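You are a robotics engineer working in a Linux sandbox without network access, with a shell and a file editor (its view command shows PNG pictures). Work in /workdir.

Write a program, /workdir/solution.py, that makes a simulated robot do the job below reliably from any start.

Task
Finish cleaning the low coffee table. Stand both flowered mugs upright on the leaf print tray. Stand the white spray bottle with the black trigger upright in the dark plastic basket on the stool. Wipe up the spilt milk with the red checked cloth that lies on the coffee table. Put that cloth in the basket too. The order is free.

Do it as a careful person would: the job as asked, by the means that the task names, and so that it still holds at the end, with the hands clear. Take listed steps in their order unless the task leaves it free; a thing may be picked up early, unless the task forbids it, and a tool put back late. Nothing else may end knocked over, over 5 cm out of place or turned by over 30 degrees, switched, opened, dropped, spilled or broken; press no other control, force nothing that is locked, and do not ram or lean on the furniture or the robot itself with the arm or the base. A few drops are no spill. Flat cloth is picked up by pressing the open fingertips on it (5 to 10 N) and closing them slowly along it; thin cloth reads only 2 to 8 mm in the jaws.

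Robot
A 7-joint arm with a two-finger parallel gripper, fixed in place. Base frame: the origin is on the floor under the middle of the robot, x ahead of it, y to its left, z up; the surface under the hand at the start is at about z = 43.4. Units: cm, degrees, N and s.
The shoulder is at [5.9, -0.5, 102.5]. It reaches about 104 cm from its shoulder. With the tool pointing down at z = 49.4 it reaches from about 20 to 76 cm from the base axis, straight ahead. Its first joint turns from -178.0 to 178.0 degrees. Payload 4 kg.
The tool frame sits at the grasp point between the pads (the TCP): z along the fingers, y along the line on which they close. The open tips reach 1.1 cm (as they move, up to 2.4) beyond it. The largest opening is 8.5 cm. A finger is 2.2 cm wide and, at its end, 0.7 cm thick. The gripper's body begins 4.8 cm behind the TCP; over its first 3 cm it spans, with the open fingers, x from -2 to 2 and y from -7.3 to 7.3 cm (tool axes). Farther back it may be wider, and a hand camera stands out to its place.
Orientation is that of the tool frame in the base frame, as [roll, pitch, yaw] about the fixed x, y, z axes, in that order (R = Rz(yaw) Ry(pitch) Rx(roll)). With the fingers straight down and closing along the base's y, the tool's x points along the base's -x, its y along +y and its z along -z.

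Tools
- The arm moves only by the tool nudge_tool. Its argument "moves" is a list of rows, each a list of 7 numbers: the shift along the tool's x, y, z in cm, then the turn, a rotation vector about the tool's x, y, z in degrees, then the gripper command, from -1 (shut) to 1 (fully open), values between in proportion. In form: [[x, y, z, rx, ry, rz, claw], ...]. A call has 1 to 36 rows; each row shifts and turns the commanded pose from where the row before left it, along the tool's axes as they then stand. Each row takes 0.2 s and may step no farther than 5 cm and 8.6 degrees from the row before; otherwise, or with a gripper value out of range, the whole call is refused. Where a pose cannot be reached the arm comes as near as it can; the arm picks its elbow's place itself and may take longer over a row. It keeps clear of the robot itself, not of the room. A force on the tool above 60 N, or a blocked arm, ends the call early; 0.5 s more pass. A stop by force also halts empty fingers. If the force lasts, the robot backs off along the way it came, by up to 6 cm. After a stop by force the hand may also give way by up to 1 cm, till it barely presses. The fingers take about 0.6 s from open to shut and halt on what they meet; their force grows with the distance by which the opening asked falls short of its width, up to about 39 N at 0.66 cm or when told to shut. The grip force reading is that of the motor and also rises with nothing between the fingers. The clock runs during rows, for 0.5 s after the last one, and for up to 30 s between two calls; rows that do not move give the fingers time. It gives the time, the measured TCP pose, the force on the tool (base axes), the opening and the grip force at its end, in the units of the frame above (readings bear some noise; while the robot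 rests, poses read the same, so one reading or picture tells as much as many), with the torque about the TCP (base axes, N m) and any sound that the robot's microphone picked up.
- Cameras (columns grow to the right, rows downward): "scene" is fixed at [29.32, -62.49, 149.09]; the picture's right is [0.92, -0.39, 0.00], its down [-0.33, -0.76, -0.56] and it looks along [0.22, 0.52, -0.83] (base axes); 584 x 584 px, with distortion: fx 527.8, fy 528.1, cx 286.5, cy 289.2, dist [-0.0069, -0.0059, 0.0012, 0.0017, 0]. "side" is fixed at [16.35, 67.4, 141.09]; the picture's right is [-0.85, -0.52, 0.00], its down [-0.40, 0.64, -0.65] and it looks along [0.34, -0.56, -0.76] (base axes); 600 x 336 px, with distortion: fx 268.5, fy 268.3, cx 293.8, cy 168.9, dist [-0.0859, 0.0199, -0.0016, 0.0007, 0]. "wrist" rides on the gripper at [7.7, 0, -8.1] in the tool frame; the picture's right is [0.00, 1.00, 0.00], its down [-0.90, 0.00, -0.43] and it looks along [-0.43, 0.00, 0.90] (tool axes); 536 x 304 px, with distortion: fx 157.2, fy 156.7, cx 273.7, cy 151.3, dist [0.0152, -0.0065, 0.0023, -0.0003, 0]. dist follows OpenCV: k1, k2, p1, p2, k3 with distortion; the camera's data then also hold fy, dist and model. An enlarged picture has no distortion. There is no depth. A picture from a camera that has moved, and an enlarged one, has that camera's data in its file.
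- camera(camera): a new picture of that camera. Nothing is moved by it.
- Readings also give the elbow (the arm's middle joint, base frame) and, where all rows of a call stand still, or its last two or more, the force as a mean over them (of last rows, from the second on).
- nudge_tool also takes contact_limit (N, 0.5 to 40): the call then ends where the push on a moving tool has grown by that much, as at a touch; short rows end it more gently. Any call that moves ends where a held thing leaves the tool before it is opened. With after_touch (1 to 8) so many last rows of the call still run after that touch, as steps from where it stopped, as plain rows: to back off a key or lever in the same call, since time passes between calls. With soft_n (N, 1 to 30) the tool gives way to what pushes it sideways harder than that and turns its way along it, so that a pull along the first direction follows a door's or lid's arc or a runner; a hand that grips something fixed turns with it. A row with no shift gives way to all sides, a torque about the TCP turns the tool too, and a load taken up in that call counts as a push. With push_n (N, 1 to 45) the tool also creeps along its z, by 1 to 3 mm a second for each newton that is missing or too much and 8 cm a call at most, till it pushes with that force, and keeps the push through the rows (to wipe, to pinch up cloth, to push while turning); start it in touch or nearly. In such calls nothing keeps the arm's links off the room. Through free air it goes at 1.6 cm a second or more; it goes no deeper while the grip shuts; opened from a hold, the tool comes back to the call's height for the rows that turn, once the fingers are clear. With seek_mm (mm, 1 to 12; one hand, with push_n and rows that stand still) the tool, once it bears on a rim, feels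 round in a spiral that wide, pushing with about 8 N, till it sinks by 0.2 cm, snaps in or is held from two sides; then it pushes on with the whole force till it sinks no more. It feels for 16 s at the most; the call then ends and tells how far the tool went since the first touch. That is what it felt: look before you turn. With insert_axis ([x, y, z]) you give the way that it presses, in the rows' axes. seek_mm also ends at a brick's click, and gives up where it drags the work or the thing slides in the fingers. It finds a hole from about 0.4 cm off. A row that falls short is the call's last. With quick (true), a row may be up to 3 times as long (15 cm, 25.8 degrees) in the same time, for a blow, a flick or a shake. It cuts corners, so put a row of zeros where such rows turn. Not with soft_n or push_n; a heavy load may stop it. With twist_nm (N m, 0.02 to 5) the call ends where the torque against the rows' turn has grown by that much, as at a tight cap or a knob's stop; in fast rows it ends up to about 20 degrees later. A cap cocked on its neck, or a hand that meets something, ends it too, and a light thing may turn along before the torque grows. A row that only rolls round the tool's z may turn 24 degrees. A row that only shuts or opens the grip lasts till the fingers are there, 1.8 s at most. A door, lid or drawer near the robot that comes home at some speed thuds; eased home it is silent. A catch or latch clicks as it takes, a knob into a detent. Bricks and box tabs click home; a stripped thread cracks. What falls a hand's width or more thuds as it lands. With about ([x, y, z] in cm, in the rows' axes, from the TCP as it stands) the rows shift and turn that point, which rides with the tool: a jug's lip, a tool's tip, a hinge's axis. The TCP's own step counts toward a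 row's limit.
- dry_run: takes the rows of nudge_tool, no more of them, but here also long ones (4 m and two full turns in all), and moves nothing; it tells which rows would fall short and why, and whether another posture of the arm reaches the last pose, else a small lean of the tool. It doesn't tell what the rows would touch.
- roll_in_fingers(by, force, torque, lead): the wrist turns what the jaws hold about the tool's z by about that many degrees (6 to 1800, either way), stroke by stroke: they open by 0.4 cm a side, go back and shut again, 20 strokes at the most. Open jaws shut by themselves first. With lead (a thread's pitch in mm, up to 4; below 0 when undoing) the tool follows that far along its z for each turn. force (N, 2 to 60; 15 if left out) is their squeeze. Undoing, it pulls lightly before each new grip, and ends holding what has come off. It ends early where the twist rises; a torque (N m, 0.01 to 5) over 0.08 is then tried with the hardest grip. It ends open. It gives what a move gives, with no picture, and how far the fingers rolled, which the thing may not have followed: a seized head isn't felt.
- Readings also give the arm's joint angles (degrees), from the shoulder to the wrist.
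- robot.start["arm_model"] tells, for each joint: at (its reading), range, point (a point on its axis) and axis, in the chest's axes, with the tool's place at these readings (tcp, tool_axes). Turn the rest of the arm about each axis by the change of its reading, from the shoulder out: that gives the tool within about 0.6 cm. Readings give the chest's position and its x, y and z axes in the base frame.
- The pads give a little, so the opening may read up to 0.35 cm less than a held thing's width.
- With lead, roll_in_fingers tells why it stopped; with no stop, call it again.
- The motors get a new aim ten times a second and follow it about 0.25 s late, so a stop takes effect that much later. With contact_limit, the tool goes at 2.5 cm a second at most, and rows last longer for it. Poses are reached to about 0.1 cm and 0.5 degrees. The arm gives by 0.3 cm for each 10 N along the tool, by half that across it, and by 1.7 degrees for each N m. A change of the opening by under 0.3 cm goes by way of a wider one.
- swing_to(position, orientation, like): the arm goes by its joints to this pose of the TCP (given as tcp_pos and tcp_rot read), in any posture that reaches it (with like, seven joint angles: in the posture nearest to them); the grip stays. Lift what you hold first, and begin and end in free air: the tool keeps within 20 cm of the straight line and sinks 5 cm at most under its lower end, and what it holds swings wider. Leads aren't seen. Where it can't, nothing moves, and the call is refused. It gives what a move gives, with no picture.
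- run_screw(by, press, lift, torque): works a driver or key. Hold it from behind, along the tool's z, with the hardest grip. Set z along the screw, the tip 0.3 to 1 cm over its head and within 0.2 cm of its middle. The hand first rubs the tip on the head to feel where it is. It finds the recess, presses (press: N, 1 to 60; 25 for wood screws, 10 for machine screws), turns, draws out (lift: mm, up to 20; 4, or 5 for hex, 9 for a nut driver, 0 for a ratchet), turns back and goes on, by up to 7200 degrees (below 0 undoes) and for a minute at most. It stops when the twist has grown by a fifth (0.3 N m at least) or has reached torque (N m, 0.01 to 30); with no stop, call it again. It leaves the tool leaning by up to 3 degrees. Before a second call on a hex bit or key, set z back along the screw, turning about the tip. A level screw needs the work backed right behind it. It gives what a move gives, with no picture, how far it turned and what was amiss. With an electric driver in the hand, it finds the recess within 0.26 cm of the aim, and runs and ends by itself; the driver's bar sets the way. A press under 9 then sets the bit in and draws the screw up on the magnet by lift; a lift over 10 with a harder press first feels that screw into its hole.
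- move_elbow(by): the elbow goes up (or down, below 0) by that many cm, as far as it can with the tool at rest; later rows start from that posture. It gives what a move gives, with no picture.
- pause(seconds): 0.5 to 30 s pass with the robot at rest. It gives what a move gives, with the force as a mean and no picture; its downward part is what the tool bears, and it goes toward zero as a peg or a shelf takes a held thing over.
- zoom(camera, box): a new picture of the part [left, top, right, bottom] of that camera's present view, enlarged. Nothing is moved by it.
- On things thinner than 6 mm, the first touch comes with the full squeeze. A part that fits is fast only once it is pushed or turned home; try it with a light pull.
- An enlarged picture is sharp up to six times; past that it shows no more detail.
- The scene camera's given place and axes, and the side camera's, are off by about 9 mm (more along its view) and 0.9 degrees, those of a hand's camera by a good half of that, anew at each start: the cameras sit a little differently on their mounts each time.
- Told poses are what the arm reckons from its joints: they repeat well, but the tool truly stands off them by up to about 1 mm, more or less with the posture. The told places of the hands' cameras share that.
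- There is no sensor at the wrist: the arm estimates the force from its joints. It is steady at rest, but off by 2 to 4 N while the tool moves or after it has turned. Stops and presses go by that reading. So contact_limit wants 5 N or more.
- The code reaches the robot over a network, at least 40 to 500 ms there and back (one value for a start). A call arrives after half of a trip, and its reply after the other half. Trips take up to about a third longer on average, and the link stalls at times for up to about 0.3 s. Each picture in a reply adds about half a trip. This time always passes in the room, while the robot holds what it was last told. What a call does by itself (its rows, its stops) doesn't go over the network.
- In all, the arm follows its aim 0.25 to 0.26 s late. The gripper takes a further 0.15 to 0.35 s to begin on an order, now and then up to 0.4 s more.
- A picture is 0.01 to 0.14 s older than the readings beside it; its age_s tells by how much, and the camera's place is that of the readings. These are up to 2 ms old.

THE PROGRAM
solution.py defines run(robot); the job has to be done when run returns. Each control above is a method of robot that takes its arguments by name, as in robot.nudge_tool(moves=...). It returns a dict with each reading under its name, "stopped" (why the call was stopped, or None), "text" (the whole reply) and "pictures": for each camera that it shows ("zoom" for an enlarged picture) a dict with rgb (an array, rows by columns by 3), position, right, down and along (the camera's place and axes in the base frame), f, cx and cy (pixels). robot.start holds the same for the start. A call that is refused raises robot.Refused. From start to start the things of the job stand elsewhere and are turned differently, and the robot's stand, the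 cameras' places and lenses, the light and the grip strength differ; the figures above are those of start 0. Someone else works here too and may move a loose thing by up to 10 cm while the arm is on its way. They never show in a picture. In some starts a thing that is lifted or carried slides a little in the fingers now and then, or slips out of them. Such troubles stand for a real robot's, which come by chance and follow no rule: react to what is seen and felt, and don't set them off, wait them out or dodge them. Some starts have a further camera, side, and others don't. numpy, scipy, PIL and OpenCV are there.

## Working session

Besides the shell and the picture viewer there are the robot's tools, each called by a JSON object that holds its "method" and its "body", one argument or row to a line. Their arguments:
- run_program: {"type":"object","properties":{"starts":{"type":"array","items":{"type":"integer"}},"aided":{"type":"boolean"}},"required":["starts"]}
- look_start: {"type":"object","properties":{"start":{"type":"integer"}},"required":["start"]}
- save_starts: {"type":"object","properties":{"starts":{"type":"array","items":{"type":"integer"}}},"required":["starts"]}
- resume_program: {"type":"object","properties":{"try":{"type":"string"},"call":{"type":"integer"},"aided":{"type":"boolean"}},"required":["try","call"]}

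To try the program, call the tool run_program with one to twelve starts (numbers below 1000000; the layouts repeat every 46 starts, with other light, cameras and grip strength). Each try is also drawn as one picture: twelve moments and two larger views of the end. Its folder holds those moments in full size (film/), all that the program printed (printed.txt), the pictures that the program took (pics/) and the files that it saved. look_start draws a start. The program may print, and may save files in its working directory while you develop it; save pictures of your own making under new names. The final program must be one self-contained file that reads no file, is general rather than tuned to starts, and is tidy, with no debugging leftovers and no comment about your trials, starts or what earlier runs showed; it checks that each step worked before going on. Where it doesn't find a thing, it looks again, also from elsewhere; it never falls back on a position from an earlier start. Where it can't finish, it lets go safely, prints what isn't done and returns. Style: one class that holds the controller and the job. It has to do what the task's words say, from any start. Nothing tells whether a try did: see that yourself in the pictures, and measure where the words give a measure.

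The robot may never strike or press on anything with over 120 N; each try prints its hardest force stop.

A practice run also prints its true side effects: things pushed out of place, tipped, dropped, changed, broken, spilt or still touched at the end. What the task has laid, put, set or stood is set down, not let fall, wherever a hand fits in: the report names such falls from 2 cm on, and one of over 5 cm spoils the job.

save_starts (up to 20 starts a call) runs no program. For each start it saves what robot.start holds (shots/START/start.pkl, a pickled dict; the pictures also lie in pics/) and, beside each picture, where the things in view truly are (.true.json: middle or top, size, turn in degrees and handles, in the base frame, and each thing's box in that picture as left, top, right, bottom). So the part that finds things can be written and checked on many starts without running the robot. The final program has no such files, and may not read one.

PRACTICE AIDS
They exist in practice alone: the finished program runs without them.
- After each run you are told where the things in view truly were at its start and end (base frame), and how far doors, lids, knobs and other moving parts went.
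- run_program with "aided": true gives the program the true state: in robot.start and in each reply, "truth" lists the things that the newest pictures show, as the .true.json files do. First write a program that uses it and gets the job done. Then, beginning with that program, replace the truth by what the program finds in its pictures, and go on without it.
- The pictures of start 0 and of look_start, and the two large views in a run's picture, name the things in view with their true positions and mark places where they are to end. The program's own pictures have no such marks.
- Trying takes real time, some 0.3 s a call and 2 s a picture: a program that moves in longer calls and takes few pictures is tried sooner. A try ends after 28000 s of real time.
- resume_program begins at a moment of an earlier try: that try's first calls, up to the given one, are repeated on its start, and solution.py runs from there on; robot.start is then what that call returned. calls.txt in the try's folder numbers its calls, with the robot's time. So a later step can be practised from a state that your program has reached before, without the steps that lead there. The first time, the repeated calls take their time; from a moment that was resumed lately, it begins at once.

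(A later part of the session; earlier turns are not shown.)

```bash
cd /workdir; ls; cat dev/mk.py
```

```text
dev
pics
runs
shots
solution.py
start0
import sys,glob,json,numpy as np,cv2
run=sys.argv[1];tiles=[]
for d in sorted(glob.glob(f'../runs/{run}_start*'),key=lambda d:int(d.split('start')[1])):
    P=[]
    for j in sorted(glob.glob(d+'/pics/*.json')):
        c=json.load(open(j))
        if 'scene' in j or 'side' in j or 'true' in j: continue
        im=cv2.imread(j[:-4]+'png');H,W=im.shape[:2]
        a,dn,r,e=(np.array(c[k]) for k in('along','down','right','position'))
        ray=a+r*(W/2-c['cx'])/c['f']+dn*(H/2-c['cy'])/c['f'];hit=e+ray*(45.4-e[2])/ray[2]
        x=-.43*a-.9*dn;z=.9*a-.43*dn;t=e-7.7*x+8.1*z
        hd=np.array([r[1],-r[0]]);hd/=np.linalg.norm(hd);hd*=np.sign(hd@x[:2])
        P.append((j,im,hit,t,np.degrees(np.arccos(-z[2]/np.linalg.norm(z))),t[:2]+20*hd))
    pairs=[(p,q) for p,q in zip(P,P[1:]) if p[4]>17 and q[4]>17 and np.linalg.norm(p[5]-q[5])<2.5 and np.linalg.norm(p[3]-q[3])>6 and p[3][2]>74]
    if not pairs: print(d,'none');continue
    row=[cv2.resize(p[1],(200,160)) for p in (pairs[0][0],*pairs[-1])]
    row=np.hstack(row);cv2.putText(row,d.split('start')[1]+' n%d'%len(pairs),(3,14),0,.5,(0,255,0),1);tiles.append(row)
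if len(tiles)%2: tiles.append(tiles[0]*0)
cv2.imwrite('a.png',np.vstack([np.hstack(tiles[i:i+2]) for i in range(0,len(tiles),2)]))
```

{"method": "run_program", "body": {
  "starts": [36,37,38,39,40,41,42,43,44,45]
}}

```text
start 36: the program ran to its end; ended at 334 s after 190 calls; force stops 0; side effects: none; picture: runs/046_start36/film.png
truly, at the start (base frame, cm): flowered mug middle [69.0, -36.5, 47.7], turned 164.0 degrees; leaf print tray top [45.2, -45.7, 43.7], turned 75.0 degrees; flowered mug middle [80.9, -3.6, 47.7], turned 46.0 degrees; spray bottle middle [38.0, 0.3, 52.0], turned 90.0 degrees; plastic basket top [52.8, 48.9, 45.3], turned -69.0 degrees; checked cloth middle [57.9, 10.2, 43.5], its own corners [[71.2, -3.5, 43.5], [71.6, 22.5, 43.5], [45.3, 23.2, 43.5], [44.9, -2.8, 43.5]], 100% lying open; plastic basket middle [52.8, 48.9, 50.7], turned -69.0 degrees; black spray nozzle middle [38.0, -5.6, 64.0], turned to 90.0 degrees (shut 0.0, open 90.0); black spray trigger middle [38.0, -4.5, 60.6], turned to -0.0 degrees (shut 0.0, open 22.0); spray head middle [38.0, -0.5, 54.6], turned 90.0 degrees
truly, at the end (base frame, cm): flowered mug middle [45.6, -38.3, 48.0], turned 136.0 degrees; leaf print tray top [45.2, -45.7, 43.7], turned 75.0 degrees; flowered mug middle [45.1, -52.8, 48.0], turned -37.0 degrees; spray bottle middle [48.0, 47.4, 53.9], turned 48.0 degrees; plastic basket top [52.8, 48.9, 45.3], turned -69.0 degrees; checked cloth middle [57.1, 51.5, 47.6], its own corners [[56.7, 53.4, 45.4], [57.2, 54.7, 45.4], [55.1, 47.5, 46.2], [54.7, 47.3, 45.6]], 17% lying open; plastic basket middle [52.8, 48.9, 50.7], turned -69.0 degrees; leaf print tray middle [45.2, -45.7, 44.2], turned 75.0 degrees
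truly, parts that move: black spray nozzle turns from 0 (shut) to 90 (open) degrees: 90 at the start, 90 to 90 on the way, 90 at the end; black spray trigger turns from 0 (shut) to 22 (open) degrees: -0 at the start, -0 to -0 on the way, -0 at the end

start 37: the program ran to its end; ended at 319 s after 200 calls; force stops 0; side effects: none; picture: runs/046_start37/film.png
truly, at the start (base frame, cm): flowered mug middle [79.6, 32.3, 47.7], turned 140.0 degrees; leaf print tray top [52.3, 10.0, 43.7], turned -158.0 degrees; flowered mug middle [59.6, 45.6, 47.7], turned 100.0 degrees; spray bottle middle [12.7, 48.1, 52.0], turned 135.0 degrees; plastic basket top [-1.8, 77.1, 45.3], turned 109.0 degrees; checked cloth middle [26.6, 55.1, 43.5], its own corners [[45.7, 55.0, 43.5], [27.5, 73.5, 43.5], [8.7, 55.1, 43.5], [26.6, 36.9, 43.5]], 100% lying open; plastic basket middle [-1.8, 77.1, 50.7], turned 109.0 degrees; spray head middle [13.3, 47.5, 54.6], turned 135.0 degrees; black spray nozzle middle [16.9, 43.9, 64.0], turned to 90.0 degrees (shut 0.0, open 90.0); black spray trigger middle [16.1, 44.7, 60.6], turned to -0.0 degrees (shut 0.0, open 22.0)
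truly, at the end (base frame, cm): flowered mug middle [46.0, 8.8, 48.0], turned 134.0 degrees; leaf print tray top [52.3, 10.0, 43.7], turned -158.0 degrees; flowered mug middle [59.6, 13.6, 48.0], turned 38.0 degrees; spray bottle middle [-6.4, 75.5, 53.9], turned 140.0 degrees; plastic basket top [-1.8, 77.1, 45.3], turned 109.0 degrees; checked cloth middle [1.8, 79.8, 47.0], its own corners [[-1.5, 77.9, 45.4], [-3.3, 80.7, 45.4], [-10.5, 81.6, 45.8], [2.6, 75.2, 45.7]], 24% lying open; plastic basket middle [-1.8, 77.1, 50.7], turned 109.0 degrees; black spray nozzle middle [-1.9, 71.6, 65.9], turned to 89.2 degrees (shut 0.0, open 90.0); spray head middle [-5.8, 75.0, 56.5], turned 140.0 degrees; black spray trigger middle [-2.8, 72.4, 62.5], turned to -0.0 degrees (shut 0.0, open 22.0)
truly, parts that move: black spray nozzle turns from 0 (shut) to 90 (open) degrees: 90 at the start, 89.2 to 90 on the way, 89.2 at the end; black spray trigger turns from 0 (shut) to 22 (open) degrees: -0 at the start, -0 to -0 on the way, -0 at the end

start 38: the program ran to its end; ended at 318 s after 199 calls; force stops 0; side effects: none; picture: runs/046_start38/film.png
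truly, at the start (base frame, cm): flowered mug middle [72.9, 2.1, 47.7], turned -24.0 degrees; leaf print tray top [57.7, -10.7, 43.7], turned -36.0 degrees; flowered mug middle [80.3, 20.6, 47.7], turned -74.0 degrees; spray bottle middle [26.8, 19.9, 52.0], turned 135.0 degrees; plastic basket top [8.8, 59.0, 45.3], turned 131.0 degrees; checked cloth middle [40.8, 33.9, 43.5], its own corners [[59.9, 33.8, 43.5], [41.8, 52.4, 43.5], [22.7, 34.3, 43.5], [40.8, 15.7, 43.5]], 100% lying open; plastic basket middle [8.8, 59.0, 50.7], turned 131.0 degrees; black spray nozzle middle [31.0, 15.7, 64.0], turned to 90.0 degrees (shut 0.0, open 90.0); black spray trigger middle [30.2, 16.5, 60.6], turned to -0.0 degrees (shut 0.0, open 22.0); spray head middle [27.3, 19.3, 54.6], turned 135.0 degrees; leaf print tray middle [57.7, -10.7, 44.2], turned -36.0 degrees
truly, at the end (base frame, cm): flowered mug middle [64.5, -15.0, 48.0], turned -14.0 degrees; leaf print tray top [57.7, -10.7, 43.7], turned -36.0 degrees; flowered mug middle [51.5, -8.4, 48.0], turned -140.0 degrees; spray bottle middle [12.3, 62.4, 53.9], turned -96.0 degrees; plastic basket top [8.8, 59.0, 45.3], turned 131.0 degrees; checked cloth middle [5.4, 56.4, 47.2], its own corners [[3.6, 59.1, 45.6], [1.4, 57.8, 45.4], [2.7, 49.3, 45.4], [2.0, 51.8, 46.1]], 19% lying open; plastic basket middle [8.8, 59.0, 50.7], turned 131.0 degrees; leaf print tray middle [57.7, -10.7, 44.2], turned -36.0 degrees
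truly, parts that move: black spray nozzle turns from 0 (shut) to 90 (open) degrees: 90 at the start, 90 to 90 on the way, 90 at the end; black spray trigger turns from 0 (shut) to 22 (open) degrees: -0 at the start, -0 to -0 on the way, -0 at the end

start 39: the program ran to its end; ended at 310 s after 192 calls; force stops 0; side effects: none; picture: runs/046_start39/film.png
truly, at the start (base frame, cm): flowered mug middle [80.0, 14.5, 47.7], turned 26.0 degrees; leaf print tray top [49.5, 9.6, 43.7], turned -40.0 degrees; flowered mug middle [77.0, 30.7, 47.7], turned -51.0 degrees; spray bottle middle [12.0, 33.2, 52.0], turned 135.0 degrees; plastic basket top [2.1, 70.3, 45.3], turned 44.0 degrees; checked cloth middle [33.7, 48.1, 43.5], its own corners [[52.8, 47.9, 43.5], [34.7, 66.5, 43.5], [15.6, 48.5, 43.5], [33.7, 29.8, 43.5]], 100% lying open; plastic basket middle [2.1, 70.3, 50.7], turned 44.0 degrees; black spray nozzle middle [16.1, 29.0, 64.0], turned to 90.0 degrees (shut 0.0, open 90.0); spray head middle [12.5, 32.6, 54.6], turned 135.0 degrees; black spray trigger middle [15.3, 29.8, 60.6], turned to -0.0 degrees (shut 0.0, open 22.0)
truly, at the end (base frame, cm): flowered mug middle [56.6, 5.7, 48.0], turned 5.0 degrees; leaf print tray top [49.5, 9.6, 43.7], turned -40.0 degrees; flowered mug middle [46.1, 14.8, 48.0], turned 48.0 degrees; spray bottle middle [5.4, 67.1, 53.9], turned 90.0 degrees; plastic basket top [2.1, 70.3, 45.3], turned 44.0 degrees; checked cloth middle [0.2, 73.4, 47.6], its own corners [[2.7, 79.4, 45.4], [5.9, 74.7, 45.4], [-2.1, 72.1, 45.4], [-2.8, 71.9, 45.4]], 16% lying open; plastic basket middle [2.1, 70.3, 50.7], turned 44.0 degrees; leaf print tray middle [49.5, 9.6, 44.2], turned -40.0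 degrees
truly, parts that move: black spray nozzle turns from 0 (shut) to 90 (open) degrees: 90 at the start, 90 to 90 on the way, 90 at the end; black spray trigger turns from 0 (shut) to 22 (open) degrees: -0 at the start, -0 to -0 on the way, -0 at the end

start 40: the program ran to its end; ended at 639 s after 396 calls; force stops 0; side effects: none; picture: runs/046_start40/film.png
truly, at the start (base frame, cm): flowered mug middle [33.0, 55.0, 47.7], turned 86.0 degrees; leaf print tray top [54.9, 62.3, 43.7], turned -81.0 degrees; flowered mug middle [27.7, 76.6, 47.7], turned 119.0 degrees; spray bottle middle [52.2, 30.0, 52.0], turned -90.0 degrees; plastic basket top [41.6, -2.3, 45.3], turned 12.0 degrees; checked cloth middle [37.4, 34.8, 43.6], its own corners [[24.3, 48.6, 43.5], [23.7, 22.6, 43.5], [49.9, 22.1, 43.5], [49.5, 46.7, 46.1]], 100% lying open; plastic basket middle [41.6, -2.3, 50.7], turned 12.0 degrees; spray head middle [52.2, 30.8, 54.6], turned -90.0 degrees; black spray nozzle middle [52.2, 35.9, 64.0], turned to 90.0 degrees (shut 0.0, open 90.0); black spray trigger middle [52.2, 34.8, 60.6], turned to -0.0 degrees (shut 0.0, open 22.0)
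truly, at the end (base frame, cm): flowered mug middle [33.0, 55.0, 47.7], turned 86.0 degrees; leaf print tray top [54.9, 62.3, 43.7], turned -81.0 degrees; flowered mug middle [27.7, 76.6, 47.7], turned 119.0 degrees; spray bottle middle [52.2, 30.0, 52.0], turned -90.0 degrees; plastic basket top [41.6, -2.3, 45.3], turned 12.0 degrees; checked cloth middle [37.4, 34.8, 43.6], its own corners [[24.3, 48.6, 43.5], [23.7, 22.6, 43.5], [49.9, 22.1, 43.5], [49.5, 46.7, 46.1]], 100% lying open; plastic basket middle [41.6, -2.3, 50.7], turned 12.0 degrees
truly, parts that move: black spray nozzle turns from 0 (shut) to 90 (open) degrees: 90 at the start, 90 to 90 on the way, 90 at the end; black spray trigger turns from 0 (shut) to 22 (open) degrees: -0 at the start, -0 to -0 on the way, -0 at the end
looking round: not all the things of the job are in sight
looking round: not all the things of the job are in sight
looking round: not all the things of the job are in sight
looking round: not all the things of the job are in sight
looking round: not all the things of the job are in sight
Not done: the whole job

start 41: the program ran to its end; ended at 462 s after 221 calls; force stops 0; side effects: none; picture: runs/046_start41/film.png
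truly, at the start (base frame, cm): flowered mug middle [47.3, 68.1, 47.7], turned 140.0 degrees; leaf print tray top [79.1, 41.1, 43.7], turned -93.0 degrees; flowered mug middle [51.8, 48.0, 47.7], turned 94.0 degrees; spray bottle middle [84.5, 5.0, 52.0], turned -90.0 degrees; plastic basket top [62.1, -27.3, 45.3], turned -94.0 degrees; checked cloth middle [57.1, 9.8, 43.5], its own corners [[43.8, 23.5, 43.5], [43.4, -2.5, 43.5], [69.7, -3.2, 43.5], [70.1, 22.8, 43.5]], 100% lying open; plastic basket middle [62.1, -27.3, 50.7], turned -94.0 degrees
truly, at the end (base frame, cm): flowered mug middle [80.3, 36.2, 48.0], turned 46.0 degrees; leaf print tray top [79.1, 41.1, 43.7], turned -93.0 degrees; flowered mug middle [81.2, 48.4, 48.0], turned 32.0 degrees; spray bottle middle [68.0, -28.0, 53.9], turned 156.0 degrees; checked cloth middle [57.2, -27.6, 47.3], its own corners [[57.1, -25.1, 45.4], [57.8, -21.9, 45.6], [58.8, -30.1, 45.4], [60.8, -30.2, 45.8]], 20% lying open; plastic basket middle [62.1, -27.3, 50.7], turned -94.0 degrees; leaf print tray middle [79.1, 41.1, 44.2], turned -93.0 degrees
truly, parts that move: black spray nozzle turns from 0 (shut) to 90 (open) degrees: 90 at the start, 90 to 90 on the way, 90 at the end; black spray trigger turns from 0 (shut) to 22 (open) degrees: -0 at the start, -0 to -0 on the way, -0 at the end
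mug onto the tray: the arm can't get there
mug onto the tray: the arm can't get there

start 42: the program ran to its end; ended at 325 s after 201 calls; force stops 0; side effects: none; picture: runs/046_start42/film.png
truly, at the start (base frame, cm): flowered mug middle [49.2, 37.8, 47.7], turned 131.0 degrees; leaf print tray top [80.3, 31.7, 43.7], turned -122.0 degrees; flowered mug middle [44.1, 19.9, 47.7], turned -152.0 degrees; spray bottle middle [75.8, 0.0, 52.0], turned -90.0 degrees; plastic basket top [69.1, -28.2, 45.3], turned -100.0 degrees; checked cloth middle [62.4, 4.7, 43.6], its own corners [[49.0, 18.3, 43.5], [48.9, -7.8, 43.5], [75.1, -7.9, 43.6], [74.6, 16.7, 46.3]], 100% lying open; plastic basket middle [69.1, -28.2, 50.7], turned -100.0 degrees; black spray nozzle middle [75.8, 5.9, 64.0], turned to 90.0 degrees (shut 0.0, open 90.0); spray head middle [75.8, 0.8, 54.6], turned -90.0 degrees; black spray trigger middle [75.8, 4.8, 60.6], turned to -0.0 degrees (shut 0.0, open 22.0)
truly, at the end (base frame, cm): flowered mug middle [82.3, 35.8, 48.0], turned -139.0 degrees; leaf print tray top [80.3, 31.7, 43.7], turned -122.0 degrees; flowered mug middle [75.4, 25.6, 48.0], turned -160.0 degrees; spray bottle middle [63.8, -27.3, 54.0], turned 125.0 degrees; plastic basket top [69.1, -28.2, 45.3], turned -100.0 degrees; checked cloth middle [72.9, -26.6, 46.7], its own corners [[70.6, -29.3, 45.5], [68.9, -23.6, 45.7], [60.4, -21.1, 45.8], [74.0, -35.6, 45.4]], 25% lying open; plastic basket middle [69.1, -28.2, 50.7], turned -100.0 degrees; spray head middle [64.2, -27.9, 56.6], turned 125.0 degrees; black spray nozzle middle [67.0, -32.2, 66.0], turned to 90.0 degrees (shut 0.0, open 90.0); black spray trigger middle [66.4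, -31.3, 62.6], turned to -0.0 degrees (shut 0.0, open 22.0)
truly, parts that move: black spray nozzle turns from 0 (shut) to 90 (open) degrees: 90 at the start, 90 to 90 on the way, 90 at the end; black spray trigger turns from 0 (shut) to 22 (open) degrees: -0 at the start, -0 to -0 on the way, -0 at the end

start 43: the program ran to its end; ended at 342 s after 194 calls; force stops 0; side effects: none; picture: runs/046_start43/film.png
truly, at the start (base frame, cm): flowered mug middle [46.0, 66.9, 47.7], turned 106.0 degrees; leaf print tray top [74.1, 48.5, 43.7], turned -70.0 degrees; flowered mug middle [48.7, 38.2, 47.7], turned 23.0 degrees; spray bottle middle [82.0, 18.3, 52.0], turned -90.0 degrees; plastic basket top [69.9, -25.2, 45.3], turned -99.0 degrees; checked cloth middle [62.2, 9.8, 43.5], its own corners [[48.8, 23.5, 43.5], [48.4, -2.5, 43.5], [74.7, -3.3, 43.5], [75.1, 22.8, 43.5]], 100% lying open; plastic basket middle [69.9, -25.2, 50.7], turned -99.0 degrees
truly, at the end (base frame, cm): flowered mug middle [77.9, 43.6, 48.0], turned 22.0 degrees; leaf print tray top [74.1, 48.5, 43.7], turned -70.0 degrees; flowered mug middle [73.8, 55.8, 48.0], turned 30.0 degrees; spray bottle middle [75.1, -25.9, 53.9], turned 160.0 degrees; plastic basket top [69.9, -25.2, 45.3], turned -99.0 degrees; checked cloth middle [65.6, -24.5, 47.8], its own corners [[61.6, -28.7, 45.6], [68.3, -27.1, 45.5], [66.4, -20.2, 45.9], [65.5, -19.7, 45.6]], 20% lying open; plastic basket middle [69.9, -25.2, 50.7], turned -99.0 degrees; leaf print tray middle [74.1, 48.5, 44.2], turned -70.0 degrees
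truly, parts that move: black spray nozzle turns from 0 (shut) to 90 (open) degrees: 90 at the start, 90 to 90 on the way, 90 at the end; black spray trigger turns from 0 (shut) to 22 (open) degrees: -0 at the start, -0 to -0 on the way, -0 at the end

start 44: the program ran to its end; ended at 353 s after 195 calls; force stops 0; side effects: none; picture: runs/046_start44/film.png
truly, at the start (base frame, cm): flowered mug middle [48.3, 27.7, 47.7], turned -70.0 degrees; leaf print tray top [45.5, -3.8, 43.7], turned -53.0 degrees; flowered mug middle [76.3, 30.8, 47.7], turned 143.0 degrees; spray bottle middle [19.9, 26.7, 52.0], turned 135.0 degrees; plastic basket top [-1.6, 69.2, 45.3], turned 137.0 degrees; checked cloth middle [26.7, 48.1, 43.5], its own corners [[45.8, 47.9, 43.5], [27.6, 66.5, 43.5], [8.5, 48.5, 43.5], [26.7, 29.8, 43.5]], 100% lying open; plastic basket middle [-1.6, 69.2, 50.7], turned 137.0 degrees; black spray nozzle middle [24.1, 22.5, 64.0], turned to 90.0 degrees (shut 0.0, open 90.0); black spray trigger middle [23.3, 23.3, 60.6], turned to -0.0 degrees (shut 0.0, open 22.0); spray head middle [20.5, 26.2, 54.6], turned 135.0 degrees
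truly, at the end (base frame, cm): flowered mug middle [39.8, 0.7, 48.0], turned -162.0 degrees; leaf print tray top [45.5, -3.8, 43.7], turned -53.0 degrees; flowered mug middle [47.7, -9.9, 48.0], turned -146.0 degrees; spray bottle middle [-5.2, 65.6, 53.9], turned 100.0 degrees; plastic basket top [-1.6, 69.2, 45.3], turned 137.0 degrees; checked cloth middle [1.4, 73.6, 47.6], its own corners [[-1.2, 74.9, 46.3], [-4.4, 77.0, 45.5], [2.0, 70.4, 45.4], [7.7, 74.3, 45.5]], 20% lying open; plastic basket middle [-1.6, 69.2, 50.7], turned 137.0 degrees; leaf print tray middle [45.5, -3.8, 44.2], turned -53.0 degrees
truly, parts that move: black spray nozzle turns from 0 (shut) to 90 (open) degrees: 90 at the start, 90 to 90 on the way, 90 at the end; black spray trigger turns from 0 (shut) to 22 (open) degrees: -0 at the start, -0 to -0 on the way, -0 at the end

start 45: the program ran to its end; ended at 539 s after 337 calls; force stops 0; side effects: none; picture: runs/046_start45/film.png
truly, at the start (base frame, cm): flowered mug middle [40.8, 60.5, 47.7], turned 82.0 degrees; leaf print tray top [77.6, 35.8, 43.7], turned 35.0 degrees; flowered mug middle [49.4, 28.5, 47.7], turned 169.0 degrees; spray bottle middle [82.0, 8.1, 52.0], turned -90.0 degrees; plastic basket top [68.4, -23.3, 45.3], turned 178.0 degrees; checked cloth middle [62.2, 9.9, 43.6], its own corners [[48.9, 23.5, 43.5], [48.5, -2.5, 43.5], [74.7, -3.2, 43.5], [74.7, 22.6, 45.2]], 100% lying open; plastic basket middle [68.4, -23.3, 50.7], turned 178.0 degrees; black spray nozzle middle [82.0, 14.0, 64.0], turned to 90.0 degrees (shut 0.0, open 90.0); spray head middle [82.0, 8.9, 54.6], turned -90.0 degrees; black spray trigger middle [82.0, 12.9, 60.6], turned to -0.0 degrees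 (shut 0.0, open 22.0)
truly, at the end (base frame, cm): flowered mug middle [84.7, 40.3, 48.0], turned 27.0 degrees; leaf print tray top [77.6, 35.8, 43.7], turned 35.0 degrees; flowered mug middle [70.7, 31.5, 48.0], turned -167.0 degrees; spray bottle middle [68.5, -28.5, 53.9], turned 156.0 degrees; plastic basket top [68.4, -23.3, 45.3], turned 178.0 degrees; checked cloth middle [70.1, -17.4, 47.4], its own corners [[64.0, -16.7, 45.4], [64.2, -16.3, 45.4], [75.8, -25.7, 45.4], [75.9, -21.5, 45.4]], 17% lying open; plastic basket middle [68.4, -23.3, 50.7], turned 178.0 degrees; leaf print tray middle [77.6, 35.8, 44.2], turned 35.0 degrees
truly, parts that move: black spray nozzle turns from 0 (shut) to 90 (open) degrees: 90 at the start, 90 to 90 on the way, 90 at the end; black spray trigger turns from 0 (shut) to 22 (open) degrees: -0 at the start, -0 to -0 on the way, -0 at the end
mug onto the tray: the mug slipped out of the fingers
mug onto the tray: the mug slipped out of the fingers
```

View /workdir/runs/046_start40/film.png

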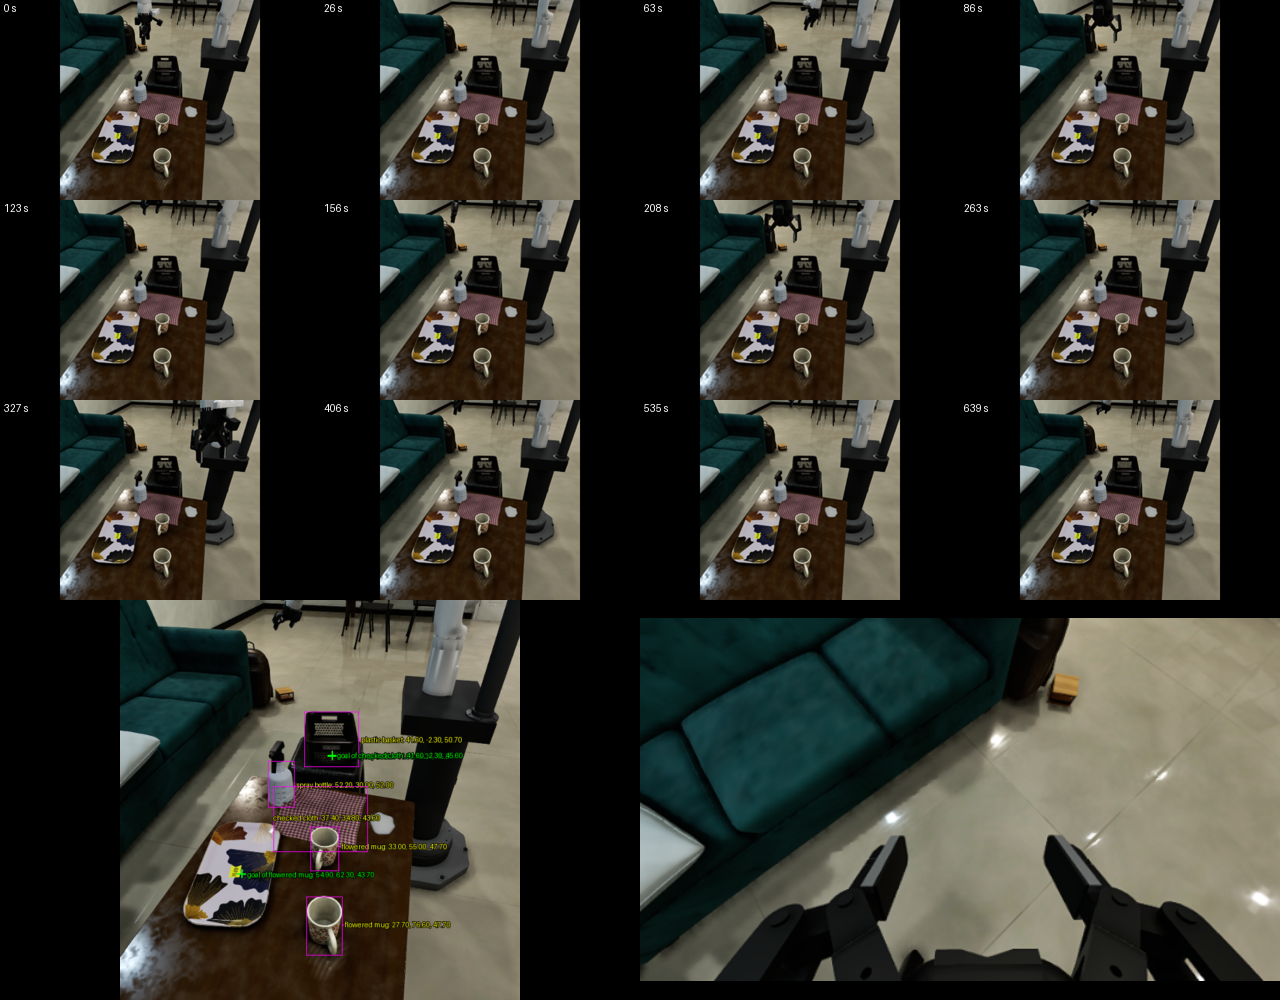

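```bash
cd /workdir/dev; python3 mk.py 046; cp a.png b.png; cat lp.py; head -70 ../runs/046_start40/calls.txt | cut -c1-110; ls ../runs/046_start40/pics | head -40
```

```text
../runs/046_start40 none
import sys,glob,cv2,numpy as np
# lp.py w cols RUN_start:lo:hi ...
w,cols=int(sys.argv[1]),int(sys.argv[2]);T=[]
for a in sys.argv[3:]:
    r,s,lo,hi=a.split(':')
    for f in sorted(glob.glob(f'../runs/{r}_start{s}/pics/*.png'))[int(lo):int(hi) or None]:
        im=cv2.imread(f);k=min(w/im.shape[1],.8*w/im.shape[0]);im=cv2.resize(im,None,fx=k,fy=k,interpolation=cv2.INTER_AREA)
        t=np.zeros((int(.8*w)+1,w+1,3),np.uint8);t[:im.shape[0],:im.shape[1]]=im;cv2.putText(t,s+':'+f.split('/')[-1][:3],(3,14),0,.5,(0,255,0),1);T.append(t)
while len(T)%cols:T.append(T[0]*0)
cv2.imwrite('a.png',np.vstack([np.hstack(T[i:i+cols]) for i in range(0,len(T),cols)]))
1 0.1 s camera
2 7.8 s swing_to
3 11.2 s nudge_tool
4 11.4 s camera
5 13.7 s nudge_tool
6 13.8 s camera
7 16.1 s nudge_tool
8 16.3 s camera
9 18.6 s nudge_tool
10 18.7 s camera
11 21.1 s nudge_tool
12 21.2 s camera
13 23.5 s nudge_tool
14 23.6 s camera
15 26.1 s nudge_tool
16 26.2 s camera
17 34.9 s nudge_tool
18 35.0 s zoom
19 38.5 s nudge_tool
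20 38.7 s zoom
21 42.2 s nudge_tool
22 42.3 s zoom
23 42.7 s dry_run
24 46.1 s nudge_tool
25 46.2 s zoom
26 46.6 s dry_run
27 48.7 s nudge_tool
28 48.9 s zoom
29 49.7 s dry_run
30 52.0 s nudge_tool
31 52.1 s zoom
32 53.4 s dry_run
33 56.0 s nudge_tool
34 56.1 s zoom
35 57.7 s dry_run
36 59.7 s nudge_tool
37 59.9 s zoom
38 60.3 s dry_run
39 62.6 s nudge_tool
40 62.7 s zoom
41 63.2 s dry_run
42 66.3 s nudge_tool
43 66.4 s zoom
44 69.8 s swing_to
45 72.2 s nudge_tool
46 72.6 s camera
47 75.1 s nudge_tool
48 75.2 s camera
49 77.8 s nudge_tool
50 77.9 s camera
51 80.6 s nudge_tool
52 80.7 s camera
53 83.2 s nudge_tool
54 83.3 s camera
55 85.9 s nudge_tool
56 86.0 s camera
57 88.5 s nudge_tool
58 88.7 s camera
59 90.5 s dry_run
60 98.1 s nudge_tool
61 98.3 s zoom
62 98.7 s dry_run
63 102.6 s nudge_tool
64 102.7 s zoom
65 103.2 s dry_run
66 107.4 s nudge_tool
67 107.6 s zoom
68 112.7 s swing_to
69 116.5 s nudge_tool
70 116.8 s camera
000_scene.json
000_scene.png
000_side.json
000_side.png
000_wrist.json
000_wrist.png
001_wrist.json
001_wrist.png
005_wrist.json
005_wrist.png
008_wrist.json
008_wrist.png
010_wrist.json
010_wrist.png
012_wrist.json
012_wrist.png
015_wrist.json
015_wrist.png
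017_wrist.json
017_wrist.png
020_wrist.json
020_wrist.png
023_zoom.json
023_zoom.png
025_zoom.json
025_zoom.png
028_zoom.json
028_zoom.png
031_zoom.json
031_zoom.png
035_zoom.json
035_zoom.png
038_zoom.json
038_zoom.png
042_zoom.json
042_zoom.png
045_zoom.json
045_zoom.png
049_zoom.json
049_zoom.png
```

View /workdir/dev/b.png

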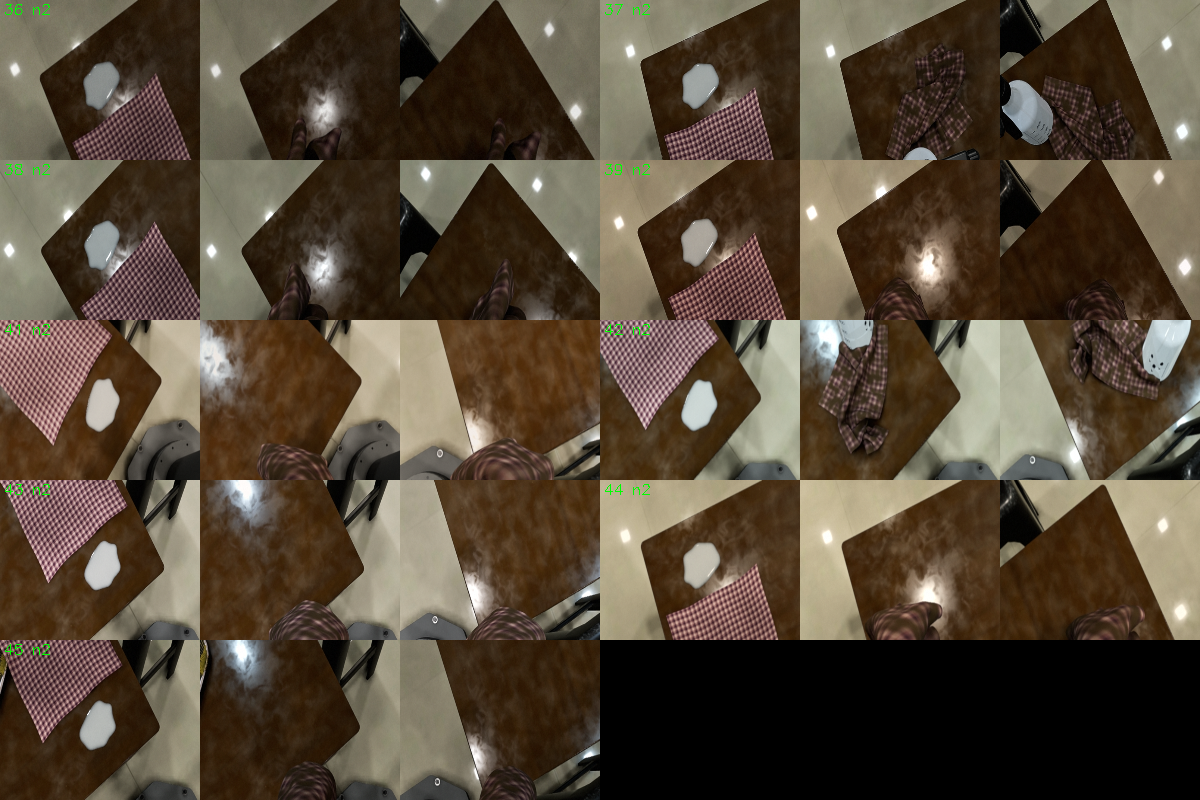

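```bash
cd /workdir/dev; python3 lp.py 260 6 046:40:4:34; python3 - <<'E'
import cv2,numpy as np
ims=[cv2.imread(f'../runs/046_start{s}/film.png')[600:] for s in (37,42)]
cv2.imwrite('b.png',np.vstack(ims))
E
```

```text
(no output)
```

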